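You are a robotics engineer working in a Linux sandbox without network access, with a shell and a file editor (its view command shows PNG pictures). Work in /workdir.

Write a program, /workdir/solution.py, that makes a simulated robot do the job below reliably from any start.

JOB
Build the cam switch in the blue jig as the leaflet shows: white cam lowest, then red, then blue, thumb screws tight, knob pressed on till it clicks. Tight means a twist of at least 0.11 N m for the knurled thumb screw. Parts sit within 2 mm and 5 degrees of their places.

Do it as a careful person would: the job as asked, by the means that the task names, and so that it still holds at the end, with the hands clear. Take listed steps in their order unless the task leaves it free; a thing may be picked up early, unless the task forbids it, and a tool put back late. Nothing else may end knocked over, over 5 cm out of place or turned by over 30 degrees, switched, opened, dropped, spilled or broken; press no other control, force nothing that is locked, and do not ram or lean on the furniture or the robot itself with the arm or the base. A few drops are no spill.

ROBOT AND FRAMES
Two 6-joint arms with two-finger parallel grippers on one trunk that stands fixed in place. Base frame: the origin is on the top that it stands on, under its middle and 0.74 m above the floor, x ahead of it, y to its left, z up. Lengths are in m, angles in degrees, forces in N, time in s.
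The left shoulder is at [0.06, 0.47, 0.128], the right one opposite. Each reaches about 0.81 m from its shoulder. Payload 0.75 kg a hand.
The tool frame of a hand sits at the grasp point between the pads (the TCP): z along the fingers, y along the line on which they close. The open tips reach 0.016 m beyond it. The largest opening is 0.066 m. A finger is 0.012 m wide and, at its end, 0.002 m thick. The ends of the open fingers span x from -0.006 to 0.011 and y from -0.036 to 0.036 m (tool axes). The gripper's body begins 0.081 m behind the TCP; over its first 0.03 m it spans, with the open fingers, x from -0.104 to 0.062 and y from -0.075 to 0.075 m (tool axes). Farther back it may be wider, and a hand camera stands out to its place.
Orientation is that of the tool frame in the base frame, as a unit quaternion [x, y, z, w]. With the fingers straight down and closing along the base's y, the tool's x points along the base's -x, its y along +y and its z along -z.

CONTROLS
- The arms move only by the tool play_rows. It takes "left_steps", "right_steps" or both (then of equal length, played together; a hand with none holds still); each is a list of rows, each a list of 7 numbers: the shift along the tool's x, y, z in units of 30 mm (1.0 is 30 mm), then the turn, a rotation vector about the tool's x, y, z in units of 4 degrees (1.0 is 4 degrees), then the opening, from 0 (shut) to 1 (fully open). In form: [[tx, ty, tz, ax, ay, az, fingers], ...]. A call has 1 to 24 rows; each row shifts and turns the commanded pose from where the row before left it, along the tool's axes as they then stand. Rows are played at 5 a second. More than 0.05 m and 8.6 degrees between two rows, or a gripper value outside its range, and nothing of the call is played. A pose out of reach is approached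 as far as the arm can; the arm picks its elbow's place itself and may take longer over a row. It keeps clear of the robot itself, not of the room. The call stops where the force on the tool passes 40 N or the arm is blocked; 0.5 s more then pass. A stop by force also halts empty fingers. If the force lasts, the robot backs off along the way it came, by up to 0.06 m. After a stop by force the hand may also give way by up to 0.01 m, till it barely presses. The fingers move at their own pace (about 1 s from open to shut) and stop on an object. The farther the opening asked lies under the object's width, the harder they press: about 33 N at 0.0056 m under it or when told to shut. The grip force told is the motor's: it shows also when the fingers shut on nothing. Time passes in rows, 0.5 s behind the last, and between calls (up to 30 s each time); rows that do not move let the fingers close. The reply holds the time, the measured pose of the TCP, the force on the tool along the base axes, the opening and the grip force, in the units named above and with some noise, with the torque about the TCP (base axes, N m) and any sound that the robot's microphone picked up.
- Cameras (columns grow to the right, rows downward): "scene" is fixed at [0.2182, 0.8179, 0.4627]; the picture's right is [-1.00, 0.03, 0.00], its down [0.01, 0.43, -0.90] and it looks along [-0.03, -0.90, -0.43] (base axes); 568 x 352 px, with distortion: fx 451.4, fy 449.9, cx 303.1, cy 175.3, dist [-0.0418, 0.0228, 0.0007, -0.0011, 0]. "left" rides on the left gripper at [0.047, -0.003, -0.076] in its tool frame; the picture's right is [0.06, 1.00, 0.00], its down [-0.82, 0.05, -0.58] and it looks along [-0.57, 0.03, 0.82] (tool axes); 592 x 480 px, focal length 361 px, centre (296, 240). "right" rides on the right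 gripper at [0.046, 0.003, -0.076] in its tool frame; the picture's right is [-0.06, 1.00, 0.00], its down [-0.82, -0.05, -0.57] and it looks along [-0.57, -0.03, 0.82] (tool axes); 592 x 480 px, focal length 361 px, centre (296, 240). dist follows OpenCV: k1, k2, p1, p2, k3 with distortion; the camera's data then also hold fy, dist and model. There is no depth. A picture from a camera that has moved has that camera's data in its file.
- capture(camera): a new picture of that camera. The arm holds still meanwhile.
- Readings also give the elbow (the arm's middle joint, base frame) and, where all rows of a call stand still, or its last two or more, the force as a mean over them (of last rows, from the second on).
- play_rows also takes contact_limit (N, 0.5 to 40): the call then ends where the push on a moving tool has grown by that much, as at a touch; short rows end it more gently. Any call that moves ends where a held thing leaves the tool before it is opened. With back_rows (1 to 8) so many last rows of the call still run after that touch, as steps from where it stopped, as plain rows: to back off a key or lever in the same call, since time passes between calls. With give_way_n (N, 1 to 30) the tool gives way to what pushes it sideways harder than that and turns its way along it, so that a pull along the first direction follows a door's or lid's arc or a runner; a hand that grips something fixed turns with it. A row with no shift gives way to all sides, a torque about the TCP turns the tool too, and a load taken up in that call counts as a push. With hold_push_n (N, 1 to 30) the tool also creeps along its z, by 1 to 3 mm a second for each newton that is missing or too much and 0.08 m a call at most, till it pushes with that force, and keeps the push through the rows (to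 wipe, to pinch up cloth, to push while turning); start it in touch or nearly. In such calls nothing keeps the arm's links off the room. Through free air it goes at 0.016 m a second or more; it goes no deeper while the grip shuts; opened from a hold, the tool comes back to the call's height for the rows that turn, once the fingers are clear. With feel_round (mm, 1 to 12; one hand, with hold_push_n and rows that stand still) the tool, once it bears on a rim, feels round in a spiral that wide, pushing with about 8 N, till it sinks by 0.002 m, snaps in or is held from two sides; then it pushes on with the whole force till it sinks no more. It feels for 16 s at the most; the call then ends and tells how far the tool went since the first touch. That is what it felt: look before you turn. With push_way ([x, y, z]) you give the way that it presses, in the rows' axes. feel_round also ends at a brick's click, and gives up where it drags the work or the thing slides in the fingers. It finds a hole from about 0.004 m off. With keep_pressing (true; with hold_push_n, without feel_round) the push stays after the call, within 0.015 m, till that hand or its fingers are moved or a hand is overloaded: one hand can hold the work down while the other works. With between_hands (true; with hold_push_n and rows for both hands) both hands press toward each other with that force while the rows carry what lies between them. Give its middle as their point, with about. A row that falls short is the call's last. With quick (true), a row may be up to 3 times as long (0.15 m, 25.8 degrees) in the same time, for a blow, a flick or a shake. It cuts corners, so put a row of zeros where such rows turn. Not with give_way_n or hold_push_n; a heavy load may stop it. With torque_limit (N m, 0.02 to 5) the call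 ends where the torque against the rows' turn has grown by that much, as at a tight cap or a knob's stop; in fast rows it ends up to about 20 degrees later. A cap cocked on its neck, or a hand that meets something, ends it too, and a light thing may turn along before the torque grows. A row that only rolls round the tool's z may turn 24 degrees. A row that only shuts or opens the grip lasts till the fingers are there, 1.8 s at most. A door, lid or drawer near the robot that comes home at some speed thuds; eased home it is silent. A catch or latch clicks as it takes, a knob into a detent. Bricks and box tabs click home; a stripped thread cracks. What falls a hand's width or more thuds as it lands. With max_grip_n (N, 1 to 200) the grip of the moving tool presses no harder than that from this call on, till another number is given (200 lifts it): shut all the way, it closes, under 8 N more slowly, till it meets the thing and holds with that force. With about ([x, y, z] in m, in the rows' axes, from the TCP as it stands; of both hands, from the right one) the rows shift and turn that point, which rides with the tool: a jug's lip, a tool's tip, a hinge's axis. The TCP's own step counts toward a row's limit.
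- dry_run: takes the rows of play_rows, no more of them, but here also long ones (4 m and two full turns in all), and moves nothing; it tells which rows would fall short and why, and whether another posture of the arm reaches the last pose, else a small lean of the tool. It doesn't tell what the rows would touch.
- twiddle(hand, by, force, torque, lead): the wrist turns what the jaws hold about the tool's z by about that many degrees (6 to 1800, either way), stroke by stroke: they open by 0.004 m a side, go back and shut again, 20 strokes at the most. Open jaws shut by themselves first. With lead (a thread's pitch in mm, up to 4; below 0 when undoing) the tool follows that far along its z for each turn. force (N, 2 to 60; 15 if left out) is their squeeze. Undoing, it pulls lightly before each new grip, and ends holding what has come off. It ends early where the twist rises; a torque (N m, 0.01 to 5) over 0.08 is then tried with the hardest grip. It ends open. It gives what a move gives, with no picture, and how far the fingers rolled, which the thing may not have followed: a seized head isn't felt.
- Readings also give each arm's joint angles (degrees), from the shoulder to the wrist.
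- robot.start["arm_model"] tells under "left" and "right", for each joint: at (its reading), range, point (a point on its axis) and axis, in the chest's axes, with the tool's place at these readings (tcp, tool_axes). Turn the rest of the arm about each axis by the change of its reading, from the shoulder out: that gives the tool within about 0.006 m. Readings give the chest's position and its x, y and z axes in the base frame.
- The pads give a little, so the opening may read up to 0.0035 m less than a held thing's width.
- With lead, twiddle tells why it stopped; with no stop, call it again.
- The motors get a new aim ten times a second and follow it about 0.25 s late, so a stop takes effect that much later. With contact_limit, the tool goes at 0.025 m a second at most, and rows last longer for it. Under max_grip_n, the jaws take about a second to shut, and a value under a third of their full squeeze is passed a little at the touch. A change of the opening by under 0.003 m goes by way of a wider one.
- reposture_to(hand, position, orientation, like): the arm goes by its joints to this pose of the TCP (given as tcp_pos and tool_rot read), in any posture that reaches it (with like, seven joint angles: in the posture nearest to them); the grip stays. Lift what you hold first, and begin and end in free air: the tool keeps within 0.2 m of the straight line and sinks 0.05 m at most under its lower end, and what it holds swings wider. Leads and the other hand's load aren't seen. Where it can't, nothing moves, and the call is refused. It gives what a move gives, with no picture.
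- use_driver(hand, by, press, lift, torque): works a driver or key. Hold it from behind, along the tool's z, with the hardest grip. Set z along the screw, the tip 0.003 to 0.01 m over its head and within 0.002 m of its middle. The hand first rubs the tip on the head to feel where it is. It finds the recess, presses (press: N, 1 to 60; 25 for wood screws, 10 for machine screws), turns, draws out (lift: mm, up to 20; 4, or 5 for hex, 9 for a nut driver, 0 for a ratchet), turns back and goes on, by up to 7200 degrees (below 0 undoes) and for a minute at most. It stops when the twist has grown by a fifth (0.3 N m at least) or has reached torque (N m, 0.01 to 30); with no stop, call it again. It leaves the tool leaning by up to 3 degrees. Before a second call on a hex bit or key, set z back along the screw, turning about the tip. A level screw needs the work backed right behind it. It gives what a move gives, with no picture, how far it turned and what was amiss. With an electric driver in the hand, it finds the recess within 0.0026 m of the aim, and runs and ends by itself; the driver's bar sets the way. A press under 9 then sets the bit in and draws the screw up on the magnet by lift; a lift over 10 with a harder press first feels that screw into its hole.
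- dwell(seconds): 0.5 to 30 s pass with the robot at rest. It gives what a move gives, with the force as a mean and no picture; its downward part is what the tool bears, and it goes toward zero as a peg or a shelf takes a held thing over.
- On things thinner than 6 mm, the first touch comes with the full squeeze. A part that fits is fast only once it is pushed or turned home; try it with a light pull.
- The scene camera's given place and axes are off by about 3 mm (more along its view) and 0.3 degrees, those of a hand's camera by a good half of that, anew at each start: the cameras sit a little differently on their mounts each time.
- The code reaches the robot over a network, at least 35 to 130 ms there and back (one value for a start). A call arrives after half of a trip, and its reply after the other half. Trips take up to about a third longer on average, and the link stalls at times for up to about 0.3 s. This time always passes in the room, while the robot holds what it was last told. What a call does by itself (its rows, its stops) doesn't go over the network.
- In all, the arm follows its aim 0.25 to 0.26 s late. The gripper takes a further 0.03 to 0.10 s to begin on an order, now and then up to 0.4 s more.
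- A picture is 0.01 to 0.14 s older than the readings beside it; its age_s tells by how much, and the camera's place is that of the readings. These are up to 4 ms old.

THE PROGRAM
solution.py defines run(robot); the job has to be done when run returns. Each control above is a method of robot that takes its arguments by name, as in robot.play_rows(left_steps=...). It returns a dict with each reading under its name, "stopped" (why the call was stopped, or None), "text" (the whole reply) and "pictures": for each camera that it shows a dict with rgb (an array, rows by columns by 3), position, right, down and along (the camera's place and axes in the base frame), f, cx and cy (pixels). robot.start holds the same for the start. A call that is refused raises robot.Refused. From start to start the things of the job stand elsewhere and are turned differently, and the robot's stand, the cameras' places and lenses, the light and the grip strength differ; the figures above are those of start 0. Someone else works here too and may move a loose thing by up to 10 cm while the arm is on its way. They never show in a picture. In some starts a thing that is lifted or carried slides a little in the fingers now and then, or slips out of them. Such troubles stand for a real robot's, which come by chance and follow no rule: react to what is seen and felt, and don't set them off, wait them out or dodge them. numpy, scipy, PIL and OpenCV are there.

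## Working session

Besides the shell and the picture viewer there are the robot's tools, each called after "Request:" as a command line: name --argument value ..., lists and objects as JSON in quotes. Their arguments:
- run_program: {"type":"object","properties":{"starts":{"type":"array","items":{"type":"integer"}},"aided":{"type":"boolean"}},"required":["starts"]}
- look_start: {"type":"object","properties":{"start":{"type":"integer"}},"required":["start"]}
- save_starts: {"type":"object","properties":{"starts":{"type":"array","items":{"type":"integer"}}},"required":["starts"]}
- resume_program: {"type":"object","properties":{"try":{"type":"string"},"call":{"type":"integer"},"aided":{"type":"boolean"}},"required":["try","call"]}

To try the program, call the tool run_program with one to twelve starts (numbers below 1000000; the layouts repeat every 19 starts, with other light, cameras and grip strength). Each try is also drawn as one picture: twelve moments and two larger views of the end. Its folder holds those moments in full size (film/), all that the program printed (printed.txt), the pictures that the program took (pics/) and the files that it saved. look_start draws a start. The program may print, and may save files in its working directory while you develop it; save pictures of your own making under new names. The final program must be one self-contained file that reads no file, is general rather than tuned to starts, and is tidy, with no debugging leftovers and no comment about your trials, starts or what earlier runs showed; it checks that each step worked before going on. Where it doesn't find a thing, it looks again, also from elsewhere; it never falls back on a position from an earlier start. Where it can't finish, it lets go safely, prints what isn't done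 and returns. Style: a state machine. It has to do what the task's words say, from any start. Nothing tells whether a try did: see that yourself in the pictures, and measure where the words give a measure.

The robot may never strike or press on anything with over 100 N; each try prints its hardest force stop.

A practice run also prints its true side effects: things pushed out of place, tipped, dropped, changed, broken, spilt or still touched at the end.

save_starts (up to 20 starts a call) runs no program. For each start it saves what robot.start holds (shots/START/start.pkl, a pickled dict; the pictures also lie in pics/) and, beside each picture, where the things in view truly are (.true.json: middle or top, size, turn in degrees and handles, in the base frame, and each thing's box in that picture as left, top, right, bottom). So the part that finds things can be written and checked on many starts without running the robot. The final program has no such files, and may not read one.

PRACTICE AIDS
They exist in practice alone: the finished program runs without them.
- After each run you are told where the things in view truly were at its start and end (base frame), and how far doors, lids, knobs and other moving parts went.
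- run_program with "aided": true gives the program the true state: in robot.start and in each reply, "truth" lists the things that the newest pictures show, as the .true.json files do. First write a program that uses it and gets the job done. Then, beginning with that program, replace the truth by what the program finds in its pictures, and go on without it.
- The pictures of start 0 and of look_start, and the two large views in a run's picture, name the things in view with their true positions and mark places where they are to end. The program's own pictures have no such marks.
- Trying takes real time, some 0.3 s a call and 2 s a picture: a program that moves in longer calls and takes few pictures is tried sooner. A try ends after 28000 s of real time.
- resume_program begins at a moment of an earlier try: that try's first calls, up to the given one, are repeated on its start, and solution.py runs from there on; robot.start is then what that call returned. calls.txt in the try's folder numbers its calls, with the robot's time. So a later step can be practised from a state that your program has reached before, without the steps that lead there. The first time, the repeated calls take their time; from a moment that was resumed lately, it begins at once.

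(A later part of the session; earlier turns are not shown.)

View /workdir/v/a.png

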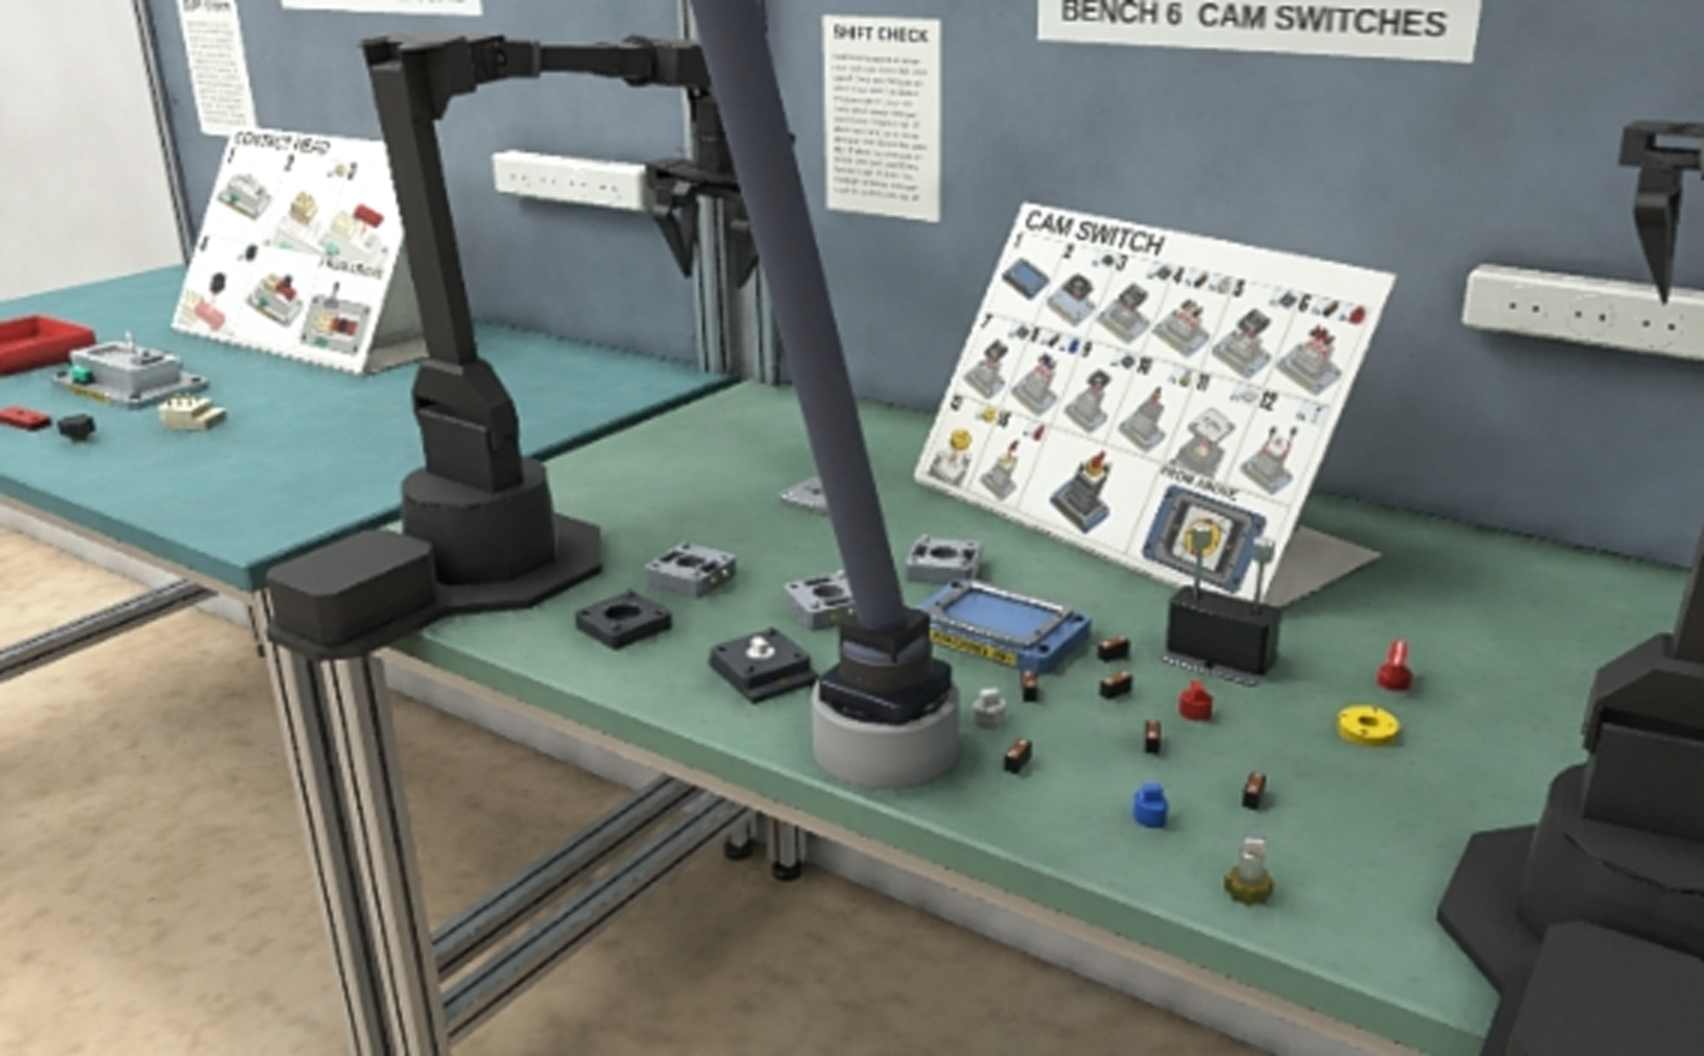

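```bash
cd /workdir; mkdir -p exp; cat > exp/lib0.py <<'EOF'
import numpy as np, cv2, pickle, time
from scipy.spatial.transform import Rotation as Rot

def pose_of(r, hand):
    return np.array(r[hand+'_tcp_pos'],float), Rot.from_quat(r[hand+'_tool_rot']).as_matrix()
def cam_in_tool(r, hand):
    p,R=pose_of(r,hand); c=r['pictures'][hand]
    Rc=np.array([c['right'],c['down'],c['along']]).T
    return R.T@(np.array(c['position'])-p), R.T@Rc
def down(yaw):
    return Rot.from_euler('z',yaw,degrees=True).as_matrix()@np.diag([-1.,1,-1])
def rows_to(p,R,p1,R1,g,step=0.04,turn=8.0,n=None):
    rv=Rot.from_matrix(R.T@R1).as_rotvec()
    if n is None: n=int(max(1,np.ceil(np.linalg.norm(p1-p)/step),np.ceil(np.degrees(np.linalg.norm(rv))/turn)))
    rows=[]; Rk=R.copy(); dR=Rot.from_rotvec(rv/n).as_matrix()
    for k in range(n):
        rows.append([*(Rk.T@(p1-p)/n/0.03),*(np.degrees(rv)/n/4),g]); Rk=Rk@dR
    return [[float(x) for x in r] for r in rows]
LOG=[]
class Bot:
    def __init__(s,robot): s.robot=robot; s.r=robot.start; s.g={'left':1.,'right':1.}; s.cam={h:cam_in_tool(robot.start,h) for h in s.g}
    def call(s,name,**k):
        r=getattr(s.robot,name)(**k)
        if 'left_tcp_pos' in r: s.r=r
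        LOG.append((name,k,r)); return r
    def goto(s,hand,p1,R1,g=None,step=0.04,**k):
        if g is not None: s.g[hand]=g
        p,R=pose_of(s.r,hand)
        rows=rows_to(p,R,np.array(p1,float),R1,s.g[hand],step)
        for i in range(0,len(rows),24):
            r=s.call('play_rows',**{hand+'_steps':rows[i:i+24]},**k)
            if r['stopped']: print('STOPPED',r['stopped']); break
        p,R=pose_of(s.r,hand)
        print(hand,'goto',np.round(p1,4),'err mm',np.round((p-p1)*1e3,1),'deg',np.round(np.degrees(Rot.from_matrix(R@R1.T).as_rotvec()),2),'F',s.r[hand+'_wrist_force'],'J',s.r[hand+'_joint angles'])
        return r
    def look_pose(s,hand,pos,target,up):
        a=np.array(target,float)-pos; a/=np.linalg.norm(a)
        rt=np.cross(np.array(up,float),a); rt/=np.linalg.norm(rt)
        Rc=np.array([rt,np.cross(a,rt),a]).T
        t,Rm=s.cam[hand]; R=Rc@Rm.T
        return np.array(pos)-R@t,R
    def save(s,name='log.pkl'):
        pickle.dump(LOG,open(name,'wb'))
EOF
cat > exp/e1.py <<'EOF'
def run(robot):
    b=Bot(robot)
    o=np.array([0.395,0.045,0]); e=np.array([0.162,0.987,0]); nh=np.array([-0.987,0.162,0])
    lean=np.radians(28); up=-nh*np.sin(lean)+np.array([0,0,np.cos(lean)]); n=nh*np.cos(lean)+np.array([0,0,np.sin(lean)])
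    c=o+up*0.13
    p,R=b.look_pose('right',c+n*0.25+np.array([0,0,0.03]),c,up)
    b.goto('right',[0.25,-0.3,0.3],down(0))
    r=b.goto('right',p,R); print(r['text'], r.keys(), r['pictures'].keys())
    r=b.call('capture',camera='right'); print(r['text'], r.keys())
    for v in (0.21,0.13,0.055):
        for u in (-0.15,-0.075,0,0.075,0.15)[::1 if v!=0.13 else -1]:
            c=o+up*v+e*u
            p,R=b.look_pose('right',c+n*0.14+np.array([0,0,0.02]),c,up)
            b.goto('right',p,R)
            b.call('capture',camera='right')
    b.save()
EOF
cat exp/lib0.py exp/e1.py > solution.py
```

```text
(no output)
```

Request:
run_program --starts '[10]' --aided true

```text
start 10: the program ran to its end; ended at 23 s after 33 calls; force stops 0; side effects: none; picture: runs/003_start10/film.png
truly, at the start (base frame, m): switch foot middle [0.038, 0.14, 0.014], turned -113.0 degrees; contact deck middle [0.151, 0.158, 0.012], turned -120.0 degrees; white cam middle [0.071, -0.041, 0.013], turned -39.0 degrees; contact bridge middle [0.205, -0.075, 0.007], turned -114.0 degrees; contact bridge middle [0.154, -0.101, 0.007], turned -110.0 degrees; contact deck middle [0.135, 0.293, 0.012], turned -85.0 degrees; red cam middle [0.16, -0.162, 0.013], turned -143.0 degrees; contact bridge middle [0.119, -0.047, 0.007], turned -56.0 degrees; contact bridge middle [0.032, -0.086, 0.007], turned -85.0 degrees; contact deck middle [0.269, 0.119, 0.012], turned -70.0 degrees; blue cam middle [0.022, -0.187, 0.013], turned -53.0 degrees; contact bridge middle [0.078, -0.236, 0.007], turned -81.0 degrees; contact bridge middle [0.103, -0.152, 0.007], turned -66.0 degrees; detent housing middle [0.037, 0.28, 0.01], turned -102.0 degrees; star wheel middle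 [-0.014, -0.267, 0.02], turned -67.0 degrees; front plate middle [0.343, 0.31, 0.007], turned -90.0 degrees
truly, at the end (base frame, m): switch foot middle [0.038, 0.14, 0.014], turned -113.0 degrees; contact deck middle [0.151, 0.158, 0.012], turned -120.0 degrees; white cam middle [0.071, -0.041, 0.013], turned -39.0 degrees; contact bridge middle [0.205, -0.075, 0.007], turned -114.0 degrees; contact bridge middle [0.154, -0.101, 0.007], turned -110.0 degrees; contact deck middle [0.135, 0.293, 0.012], turned -85.0 degrees; red cam middle [0.16, -0.162, 0.013], turned -143.0 degrees; contact bridge middle [0.119, -0.047, 0.007], turned -56.0 degrees; contact bridge middle [0.032, -0.086, 0.007], turned -85.0 degrees; contact deck middle [0.269, 0.119, 0.012], turned -70.0 degrees; blue cam middle [0.022, -0.187, 0.013], turned -53.0 degrees; contact bridge middle [0.078, -0.236, 0.007], turned -81.0 degrees; contact bridge middle [0.103, -0.152, 0.007], turned -66.0 degrees; detent housing middle [0.037, 0.28, 0.01], turned -102.0 degrees; star wheel middle [-0.014, -0.267, 0.02], turned -67.0 degrees; front plate middle [0.343, 0.31, 0.007], turned -90.0 degrees
 of reach, approached as far as the arm can', "right joints allow a turn about the tool's z of", 'chest position', 'chest axes', 'truth', 'pictures']) dict_keys([])
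taken dict_keys(['stopped', 'text', 'taken', 'truth', 'pictures'])
right goto [ 0.4144 -0.1105  0.2156] err mm [  2.8   0.3 -14.6] deg [-0.68  0.87 -0.14] F [11.2, 15.1, 4.1] J [52.0, 23.5, 0.0, 64.6, -17.4, 83.5, 58.6]
right goto [ 0.4266 -0.0365  0.2156] err mm [-4.1  1.4 12. ] deg [ 0.82 -0.25  0.27] F [-7.5, -12.6, -5.4] J [56.5, 46.1, 0.0, 20.0, -18.6, 103.8, 56.2]
right goto [0.4387 0.0375 0.2156] err mm [-14.8 -70.9  11.5] deg [ 0.86 -0.36  0.05] F [-3.2, -5.8, 0.0] J [56.5, 49.4, 0.0, 13.6, -18.9, 106.7, 55.3]
right goto [0.4509 0.1115 0.2156] err mm [ -27.2 -144.1   11.3] deg [ 0.97 -0.37  0.07] F [-2.6, -3.4, 0.9] J [56.5, 49.7, 0.0, 13.0, -18.9, 106.8, 55.3]
right goto [0.463  0.1856 0.2156] err mm [ -39.5 -217.4   10.5] deg [ 0.96 -0.48  0.07] F [-2.4, -2.5, 1.3] J [56.6, 50.1, 0.0, 12.4, -19.0, 107.0, 55.3]
right goto [0.4259 0.1916 0.145 ] err mm [  -3.8 -221.5   79.8] deg [ 0.92 -0.48  0.29] F [-1.4, -2.8, 2.3] J [56.8, 50.4, 0.0, 12.2, -19.0, 107.0, 55.3]
right goto [0.4138 0.1176 0.145 ] err mm [   7.2 -145.9   77.5] deg [ 0.82 -0.36  0.27] F [-1.9, -3.0, 2.6] J [57.0, 50.6, 0.0, 12.1, -19.0, 107.0, 55.5]
right goto [0.4016 0.0436 0.145 ] err mm [ 10.9 -48.6  35.6] deg [-0.26  0.04  0.54] F [5.5, 9.3, -1.3] J [59.1, 51.9, 0.0, 18.2, -19.1, 101.6, 59.3]
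right goto [ 0.3895 -0.0304  0.145 ] err mm [2.6 1.3 2.7] deg [-0.12  0.03 -0.25] F [12.4, 19.9, 1.9] J [59.7, 36.0, 0.0, 54.2, -19.0, 83.0, 67.0]
right goto [ 0.3773 -0.1045  0.145 ] err mm [1.  1.  0.3] deg [ 0.21 -0.1  -0.19] F [7.6, 12.3, 1.1] J [56.5, 19.9, 0.0, 81.1, -19.3, 71.3, 67.6]
right goto [ 0.3426 -0.0988  0.0788] err mm [ 0.2  0.1 12. ] deg [ 1.21 -0.74 -0.12] F [2.2, 3.5, 3.3] J [60.7, 19.5, 0.0, 92.6, -21.8, 61.1, 76.5]
right goto [ 0.3547 -0.0247  0.0788] err mm [-0.6 -2.2 -2.2] deg [-0.09 -0.08  0.22] F [-6.2, -12.7, -0.9] J [63.6, 34.2, 0.0, 71.0, -20.7, 69.9, 75.5]
right goto [0.3669 0.0493 0.0788] err mm [-0.7  0.4  0.6] deg [-0.4   0.16  0.04] F [-7.0, -17.4, -2.0] J [65.8, 57.3, 0.0, 27.5, -19.5, 90.3, 70.7]
right goto [0.379  0.1233 0.0788] err mm [-10.6 -67.5   0.7] deg [-0.25  0.15 -0.16] F [-3.4, -7.5, 0.7] J [65.8, 63.7, 0.0, 14.9, -19.5, 96.0, 68.9]
right goto [0.3912 0.1973 0.0788] err mm [ -22.8 -141.5    0.7] deg [-0.25  0.15 -0.16] F [-2.8, -7.4, 1.8] J [65.9, 63.7, 0.0, 14.8, -19.5, 96.0, 68.9]
```

```bash
cd /workdir; ls runs/003_start10 runs/003_start10/pics; head -c 9000 runs/003_start10/printed.txt; cat runs/003_start10/calls.txt | head
```

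```text
runs/003_start10:
calls.txt
film
film.png
log.pkl
pics
printed.txt
solution.py

runs/003_start10/pics:
000_left.json
000_left.png
000_right.json
000_right.png
000_scene.json
000_scene.png
003_right.json
003_right.png
006_right.json
006_right.png
008_right.json
008_right.png
010_right.json
010_right.png
012_right.json
012_right.png
014_right.json
014_right.png
017_right.json
017_right.png
019_right.json
019_right.png
021_right.json
021_right.png
023_right.json
023_right.png
025_right.json
025_right.png
028_right.json
028_right.png
030_right.json
030_right.png
032_right.json
032_right.png
034_right.json
034_right.png
036_right.json
036_right.png
right goto [ 0.25 -0.3   0.3 ] err mm [ 3.9 -0.5  2.5] deg [-0.46  0.    0.  ] F [7.0, 5.4, 5.8] J [41.5, -17.4, 0.0, 93.9, -0.4, 103.9, 41.3]
right goto [0.3067 0.0592 0.2079] err mm [ -4.7 -30.5   6.5] deg [-0.17  1.4   0.4 ] F [-3.2, -7.8, 0.1] J [71.0, 50.2, 0.0, 14.5, -21.0, 110.8, 68.2]
time: 4.5
left_tcp_pos: [0.3956, 0.4692, 0.2033]
left_tool_rot: [0.0, 1.0, 0.001, -0.006]
left_wrist_force: [2.7, -0.5, 2.0]
left_wrist_torque: [-0.05, 0.23, -0.02]
left_gripper_width: 0.066
left_gripper_force: 0.1
left_joint angles: [0.2, -3.8, 0.0, 99.3, -0.1, 85.3, 0.1]
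left_elbow: [0.0988, 0.4717, 0.4323]
right_tcp_pos: [0.302, 0.0287, 0.2144]
right_tool_rot: [0.047, 0.984, -0.022, 0.171]
right_wrist_force: [-3.2, -7.8, 0.1]
right_wrist_torque: [0.26, -0.06, 0.11]
right_gripper_width: 0.0659
right_gripper_force: 0.1
right_joint angles: [71.0, 50.2, 0.0, 14.5, -21.0, 110.8, 68.2]
right_elbow: [0.1453, -0.217, 0.2733]
right hand out of reach, approached as far as the arm can: row 10 (row 10: the arm is stretched; short by 0.033 m and 2.0 degrees)
right joints allow a turn about the tool's z of: [100.0, -240.0]
chest position: [0.0002, -0.0, 0.1278]
chest axes: [[1.0, 0.0, 0.0], [0.0, 1.0, 0.0], [0.0, 0.0, 1.0]] dict_keys(['stopped', 'text', 'time', 'left_tcp_pos', 'left_tool_rot', 'left_wrist_force', 'left_wrist_torque', 'left_gripper_width', 'left_gripper_force', 'left_joint angles', 'left_elbow', 'right_tcp_pos', 'right_tool_rot', 'right_wrist_force', 'right_wrist_torque', 'right_gripper_width', 'right_gripper_force', 'right_joint angles', 'right_elbow', 'right hand out of reach, approached as far as the arm can', "right joints allow a turn about the tool's z of", 'chest position', 'chest axes', 'truth', 'pictures']) dict_keys([])
taken dict_keys(['stopped', 'text', 'taken', 'truth', 'pictures'])
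right goto [ 0.4144 -0.1105  0.2156] err mm [  2.8   0.3 -14.6] deg [-0.68  0.87 -0.14] F [11.2, 15.1, 4.1] J [52.0, 23.5, 0.0, 64.6, -17.4, 83.5, 58.6]
right goto [ 0.4266 -0.0365  0.2156] err mm [-4.1  1.4 12. ] deg [ 0.82 -0.25  0.27] F [-7.5, -12.6, -5.4] J [56.5, 46.1, 0.0, 20.0, -18.6, 103.8, 56.2]
right goto [0.4387 0.0375 0.2156] err mm [-14.8 -70.9  11.5] deg [ 0.86 -0.36  0.05] F [-3.2, -5.8, 0.0] J [56.5, 49.4, 0.0, 13.6, -18.9, 106.7, 55.3]
right goto [0.4509 0.1115 0.2156] err mm [ -27.2 -144.1   11.3] deg [ 0.97 -0.37  0.07] F [-2.6, -3.4, 0.9] J [56.5, 49.7, 0.0, 13.0, -18.9, 106.8, 55.3]
right goto [0.463  0.1856 0.2156] err mm [ -39.5 -217.4   10.5] deg [ 0.96 -0.48  0.07] F [-2.4, -2.5, 1.3] J [56.6, 50.1, 0.0, 12.4, -19.0, 107.0, 55.3]
right goto [0.4259 0.1916 0.145 ] err mm [  -3.8 -221.5   79.8] deg [ 0.92 -0.48  0.29] F [-1.4, -2.8, 2.3] J [56.8, 50.4, 0.0, 12.2, -19.0, 107.0, 55.3]
right goto [0.4138 0.1176 0.145 ] err mm [   7.2 -145.9   77.5] deg [ 0.82 -0.36  0.27] F [-1.9, -3.0, 2.6] J [57.0, 50.6, 0.0, 12.1, -19.0, 107.0, 55.5]
right goto [0.4016 0.0436 0.145 ] err mm [ 10.9 -48.6  35.6] deg [-0.26  0.04  0.54] F [5.5, 9.3, -1.3] J [59.1, 51.9, 0.0, 18.2, -19.1, 101.6, 59.3]
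right goto [ 0.3895 -0.0304  0.145 ] err mm [2.6 1.3 2.7] deg [-0.12  0.03 -0.25] F [12.4, 19.9, 1.9] J [59.7, 36.0, 0.0, 54.2, -19.0, 83.0, 67.0]
right goto [ 0.3773 -0.1045  0.145 ] err mm [1.  1.  0.3] deg [ 0.21 -0.1  -0.19] F [7.6, 12.3, 1.1] J [56.5, 19.9, 0.0, 81.1, -19.3, 71.3, 67.6]
right goto [ 0.3426 -0.0988  0.0788] err mm [ 0.2  0.1 12. ] deg [ 1.21 -0.74 -0.12] F [2.2, 3.5, 3.3] J [60.7, 19.5, 0.0, 92.6, -21.8, 61.1, 76.5]
right goto [ 0.3547 -0.0247  0.0788] err mm [-0.6 -2.2 -2.2] deg [-0.09 -0.08  0.22] F [-6.2, -12.7, -0.9] J [63.6, 34.2, 0.0, 71.0, -20.7, 69.9, 75.5]
right goto [0.3669 0.0493 0.0788] err mm [-0.7  0.4  0.6] deg [-0.4   0.16  0.04] F [-7.0, -17.4, -2.0] J [65.8, 57.3, 0.0, 27.5, -19.5, 90.3, 70.7]
right goto [0.379  0.1233 0.0788] err mm [-10.6 -67.5   0.7] deg [-0.25  0.15 -0.16] F [-3.4, -7.5, 0.7] J [65.8, 63.7, 0.0, 14.9, -19.5, 96.0, 68.9]
right goto [0.3912 0.1973 0.0788] err mm [ -22.8 -141.5    0.7] deg [-0.25  0.15 -0.16] F [-2.8, -7.4, 1.8] J [65.9, 63.7, 0.0, 14.8, -19.5, 96.0, 68.9]
1 1.7 s play_rows
2 4.5 s play_rows
3 4.6 s capture
4 6.4 s play_rows
5 6.6 s capture
6 7.9 s play_rows
7 8.1 s capture
8 9.1 s play_rows
9 9.2 s capture
10 10.1 s play_rows
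```

View /workdir/runs/003_start10/film.png

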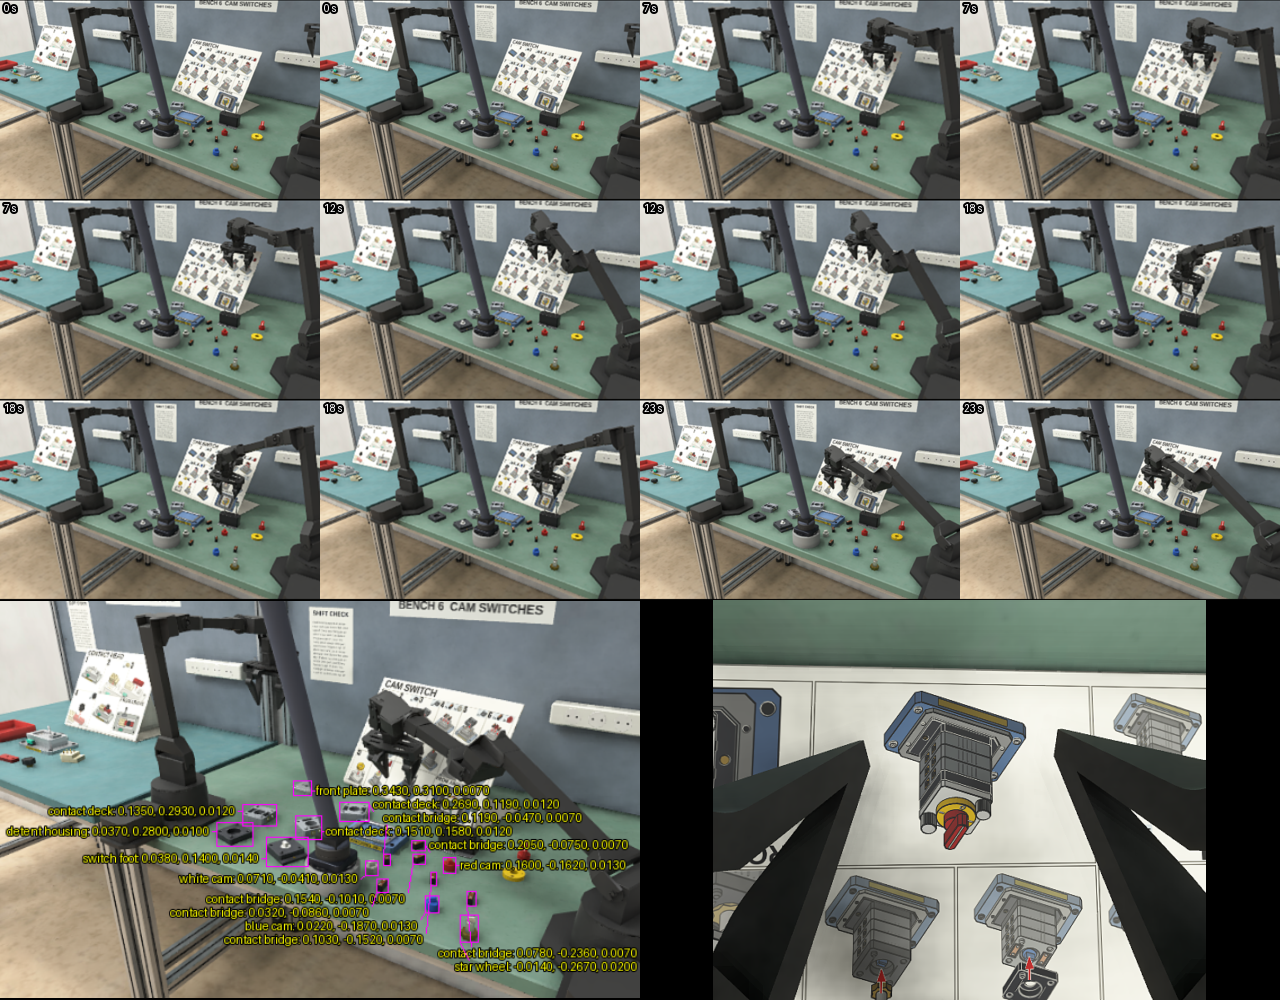

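```bash
cd /workdir; cat > mont.py <<'EOF'
import sys,cv2,numpy as np,os
def mont(files,out,cols=3,scale=1.0,rot=True,label=True):
    ims=[]
    for f in files:
        im=cv2.imread(f) if isinstance(f,str) else f.copy()
        if rot: im=im[::-1,::-1].copy()
        im=cv2.resize(im,None,fx=scale,fy=scale,interpolation=cv2.INTER_CUBIC if scale>1 else cv2.INTER_AREA)
        if label and isinstance(f,str): cv2.putText(im,os.path.basename(f)[:-4],(5,20),0,0.6,(0,0,255),2)
        ims.append(im)
    h=max(i.shape[0] for i in ims); w=max(i.shape[1] for i in ims)
    ims=[cv2.copyMakeBorder(i,0,h-i.shape[0],0,w-i.shape[1],cv2.BORDER_CONSTANT) for i in ims]
    while len(ims)%cols: ims.append(ims[0]*0)
    cv2.imwrite(out,np.vstack([np.hstack(ims[i:i+cols]) for i in range(0,len(ims),cols)]))
if __name__=='__main__':
    mont(sys.argv[4:],sys.argv[1],int(sys.argv[2]),float(sys.argv[3]))
EOF
P=runs/003_start10/pics; python3 mont.py v/a.png 3 1 $P/0{03,06,08,10,19,21,23,25,32}_right.png
```

```text
(no output)
```

View /workdir/v/a.png

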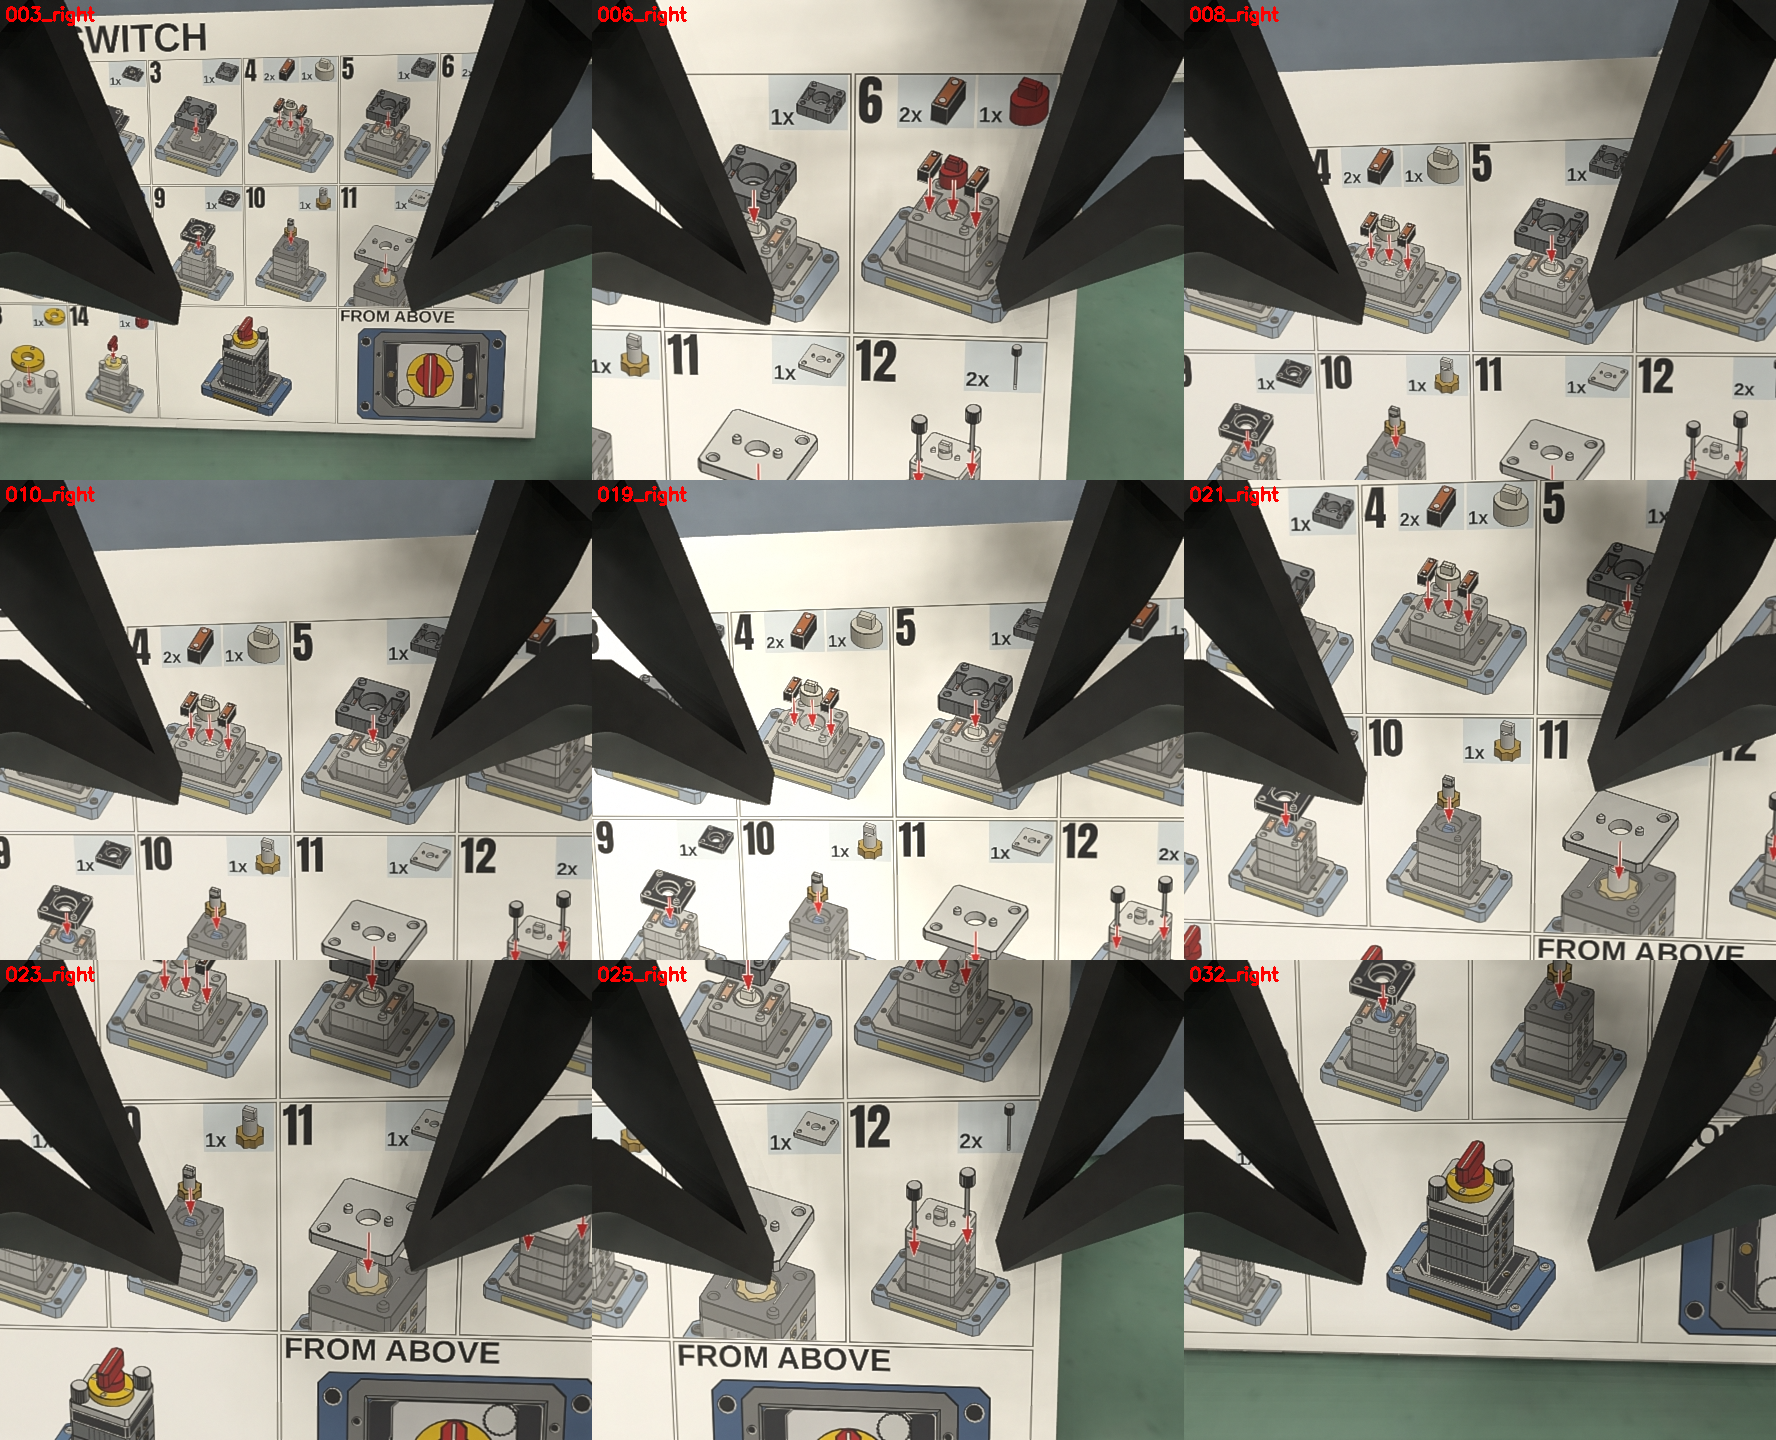

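```bash
cd /workdir; python3 - <<'EOF'
s=open('exp/lib0.py').read()
s=s.replace("s.cam={h:cam_in_tool(robot.start,h) for h in s.g}","s.cam={h:cam_in_tool(robot.start,h) for h in s.g}; s.cmd={h:pose_of(s.r,h) for h in s.g}")
s=s.replace("        p,R=pose_of(s.r,hand)\n        rows=","        p,R=s.cmd[hand]; s.cmd[hand]=(np.array(p1,float),R1)\n        rows=")
s=s.replace("            if r['stopped']: print('STOPPED',r['stopped']); break","            if r['stopped']: print('STOPPED',r['stopped']); break\n            for k_ in r:\n                if 'reach' in k_: print(k_,r[k_])")
open('exp/lib0.py','w').write(s)
EOF
cat > exp/e2.py <<'EOF'
def run(robot):
    b=Bot(robot)
    o=np.array([0.395,0.045,0]); e=np.array([0.162,0.987,0]); nh=np.array([-0.987,0.162,0])
    lean=np.radians(28); up=-nh*np.sin(lean)+np.array([0,0,np.cos(lean)]); n=nh*np.cos(lean)+np.array([0,0,np.sin(lean)])
    for hand,us,y in (('right',(-0.16,-0.1,-0.04),-0.3),('left',(0.165,0.1,0.04),0.3)):
        b.goto(hand,[0.25,y,0.3],down(0))
        for v in (0.19,0.12,0.05):
            for u in us:
                c=o+up*v+e*u
                p,R=b.look_pose(hand,c+n*0.125+np.array([0,0,0.01]),c,up)
                b.goto(hand,p,R)
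                b.call('capture',camera=hand)
        b.goto(hand,[0.3,y,0.25],down(0))
    b.save()
EOF
cat exp/lib0.py exp/e2.py > solution.py
```

```text
(no output)
```

Request:
run_program --starts '[10]'

```text
start 10: the program ran to its end; ended at 35 s after 40 calls; force stops 0; side effects: none; picture: runs/004_start10/film.png
truly, at the start (base frame, m): switch foot middle [0.038, 0.14, 0.014], turned -113.0 degrees; contact deck middle [0.151, 0.158, 0.012], turned -120.0 degrees; white cam middle [0.071, -0.041, 0.013], turned -39.0 degrees; contact bridge middle [0.205, -0.075, 0.007], turned -114.0 degrees; contact bridge middle [0.154, -0.101, 0.007], turned -110.0 degrees; contact deck middle [0.135, 0.293, 0.012], turned -85.0 degrees; red cam middle [0.16, -0.162, 0.013], turned -143.0 degrees; contact bridge middle [0.119, -0.047, 0.007], turned -56.0 degrees; contact bridge middle [0.032, -0.086, 0.007], turned -85.0 degrees; contact deck middle [0.269, 0.119, 0.012], turned -70.0 degrees; blue cam middle [0.022, -0.187, 0.013], turned -53.0 degrees; contact bridge middle [0.078, -0.236, 0.007], turned -81.0 degrees; contact bridge middle [0.103, -0.152, 0.007], turned -66.0 degrees; detent housing middle [0.037, 0.28, 0.01], turned -102.0 degrees; star wheel middle [-0.014, -0.267, 0.02], turned -67.0 degrees; front plate middle [0.343, 0.31, 0.007], turned -90.0 degrees
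truly, at the end (base frame, m): switch foot middle [0.038, 0.14, 0.014], turned -113.0 degrees; contact deck middle [0.151, 0.158, 0.012], turned -120.0 degrees; white cam middle [0.071, -0.041, 0.013], turned -39.0 degrees; contact bridge middle [0.205, -0.075, 0.007], turned -114.0 degrees; contact bridge middle [0.154, -0.101, 0.007], turned -110.0 degrees; contact deck middle [0.135, 0.293, 0.012], turned -85.0 degrees; red cam middle [0.16, -0.162, 0.013], turned -143.0 degrees; contact bridge middle [0.119, -0.047, 0.007], turned -56.0 degrees; contact bridge middle [0.032, -0.086, 0.007], turned -85.0 degrees; contact deck middle [0.269, 0.119, 0.012], turned -70.0 degrees; blue cam middle [0.022, -0.187, 0.013], turned -53.0 degrees; contact bridge middle [0.078, -0.236, 0.007], turned -81.0 degrees; contact bridge middle [0.103, -0.152, 0.007], turned -66.0 degrees; detent housing middle [0.037, 0.28, 0.01], turned -102.0 degrees; star wheel middle [-0.014, -0.267, 0.02], turned -67.0 degrees; front plate middle [0.343, 0.31, 0.007], turned -90.0 degrees
]
right goto [ 0.3965 -0.0569  0.1226] err mm [ -4.4 -18.1  -3.7] deg [-0.86 -0.25  0.28] F [-6.7, -10.9, -1.4] J [58.2, 27.2, 0.0, 75.4, -23.2, 70.3, 70.2]
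right goto [0.4062 0.0023 0.1226] err mm [ -0.  -18.4  -3.1] deg [-0.9  -0.25 -0.08] F [-8.8, -15.6, -2.2] J [60.3, 40.8, 0.0, 51.7, -22.5, 80.5, 68.5]
right goto [ 0.3544 -0.1108  0.0608] err mm [ -3.4 -14.   -7.5] deg [-1.28  0.25  0.18] F [5.0, 10.8, -1.7] J [59.3, 20.6, 0.0, 99.5, -26.8, 55.3, 79.3]
right goto [ 0.3641 -0.0516  0.0608] err mm [ -3.9 -19.1  -4.6] deg [-0.77 -0.26 -0.17] F [-6.2, -12.0, 1.1] J [61.8, 28.9, 0.0, 85.3, -25.7, 61.3, 79.4]
right goto [0.3738 0.0076 0.0608] err mm [ -4.2 -20.8  -5.1] deg [-0.86 -0.37 -0.31] F [-7.4, -15.3, -1.2] J [63.9, 39.8, 0.0, 66.0, -24.2, 69.8, 77.5]
right goto [ 0.3  -0.3   0.25] err mm [ -2.1 -12.   -2.8] deg [-0.69  0.   -0.11] F [4.4, 3.0, -0.4] J [34.0, -13.6, 0.0, 101.1, -0.6, 93.0, 34.0]
left goto [0.25 0.3  0.3 ] err mm [-1.   0.7 -5.9] deg [ 0.69  0.23 -0.11] F [-0.9, 1.5, -5.8] J [42.1, -18.2, 0.0, 96.2, -0.3, 102.7, 41.9]
left goto [0.4723 0.1994 0.1843] err mm [-1.4  2.2 -1.6] deg [0.68 0.55 0.13] F [-8.0, 5.9, -3.2] J [37.6, 13.1, 0.0, 84.5, -12.2, 63.3, 28.4]
left goto [0.4618 0.1352 0.1843] err mm [ 0.3  2.3 -2. ] deg [ 0.51  0.21 -0.37] F [-9.0, 8.6, -4.7] J [44.6, 19.9, 0.0, 74.7, -14.3, 67.4, 34.8]
left goto [0.452  0.076  0.1843] err mm [-1.7  0.9 -2.5] deg [ 0.63  0.2  -0.35] F [-8.8, 11.4, -4.6] J [50.6, 28.2, 0.0, 61.5, -15.7, 73.7, 39.5]
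left goto [0.4399 0.2047 0.1224] err mm [ 1.2  0.7 -6.2] deg [1.13 0.5  0.22] F [9.1, -8.1, -0.5] J [39.9, 11.6, 0.0, 99.6, -15.5, 50.9, 35.0]
left goto [0.4293 0.1406 0.1224] err mm [-2.9  2.9 -3.2] deg [ 0.48  0.1  -0.26] F [-7.4, 7.5, -1.6] J [47.4, 16.8, 0.0, 91.7, -17.4, 54.7, 42.3]
left goto [0.4196 0.0813 0.1224] err mm [-2.7  1.6 -5.2] deg [ 0.7   0.08 -0.21] F [-7.6, 9.8, -2.3] J [53.3, 24.5, 0.0, 80.0, -18.5, 60.3, 47.3]
left goto [0.4074 0.21   0.0606] err mm [-0.7  0.3 -7.3] deg [0.99 0.63 0.42] F [7.2, -7.4, -1.6] J [42.7, 12.3, 0.0, 112.2, -20.7, 38.9, 44.4]
left goto [0.3969 0.1459 0.0606] err mm [-1.8  6.3 -1.3] deg [ 0.56 -0.02 -0.12] F [-6.3, 8.3, 0.7] J [49.9, 16.8, 0.0, 104.3, -22.1, 43.5, 51.0]
left goto [0.3872 0.0867 0.0606] err mm [ 0.5  4.4 -3.1] deg [ 0.68 -0.17 -0.22] F [-5.9, 9.1, 0.0] J [55.8, 24.3, 0.0, 92.7, -22.4, 49.4, 55.2]
left goto [0.3  0.3  0.25] err mm [ 1.8 -0.9 -4.6] deg [1.03 0.   0.11] F [-0.4, -0.1, -4.8] J [35.8, -11.5, 0.0, 99.3, -0.9, 92.9, 35.8]
```

```bash
cd /workdir; P=runs/004_start10/pics; head -8 runs/004_start10/printed.txt; python3 mont.py v/a.png 3 1 $(ls $P/*_right.png | grep -v 000_); python3 mont.py v/b.png 3 1 $(ls $P/*_left.png | grep -v 000_)
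```

```text
right goto [ 0.25 -0.3   0.3 ] err mm [ 3.6 -0.2  2.1] deg [-0.57  0.    0.  ] F [6.7, 5.2, 5.1] J [41.6, -17.4, 0.0, 93.9, -0.4, 103.9, 41.5]
right goto [ 0.4192 -0.1215  0.1844] err mm [-0.3 -4.7  0.7] deg [-0.95  0.45 -0.23] F [-6.4, -9.5, -1.4] J [51.8, 20.0, 0.0, 73.8, -20.8, 76.6, 60.9]
right goto [ 0.429  -0.0622  0.1844] err mm [ 1.7 -0.3 -3.5] deg [-0.76  0.22 -0.07] F [-9.6, -13.5, -4.9] J [55.2, 33.6, 0.0, 52.7, -21.0, 84.5, 61.3]
right hand out of reach, approached as far as the arm can row 2 (row 2: the arm is stretched; short by 0.016 m and 0.0 degrees)
right goto [ 0.4387 -0.003   0.1844] err mm [ -2.  -12.   -3.2] deg [-0.54  0.21 -0.02] F [-2.1, -4.4, 0.6] J [57.4, 54.7, 0.0, 13.2, -21.7, 102.2, 56.7]
right goto [ 0.3868 -0.1161  0.1226] err mm [-4.2 -9.1 -4.6] deg [-0.93  0.12  0.72] F [5.6, 12.0, 4.0] J [55.7, 18.2, 0.0, 89.8, -23.5, 64.4, 69.5]
right goto [ 0.3965 -0.0569  0.1226] err mm [ -4.4 -18.1  -3.7] deg [-0.86 -0.25  0.28] F [-6.7, -10.9, -1.4] J [58.2, 27.2, 0.0, 75.4, -23.2, 70.3, 70.2]
right goto [0.4062 0.0023 0.1226] err mm [ -0.  -18.4  -3.1] deg [-0.9  -0.25 -0.08] F [-8.8, -15.6, -2.2] J [60.3, 40.8, 0.0, 51.7, -22.5, 80.5, 68.5]
```

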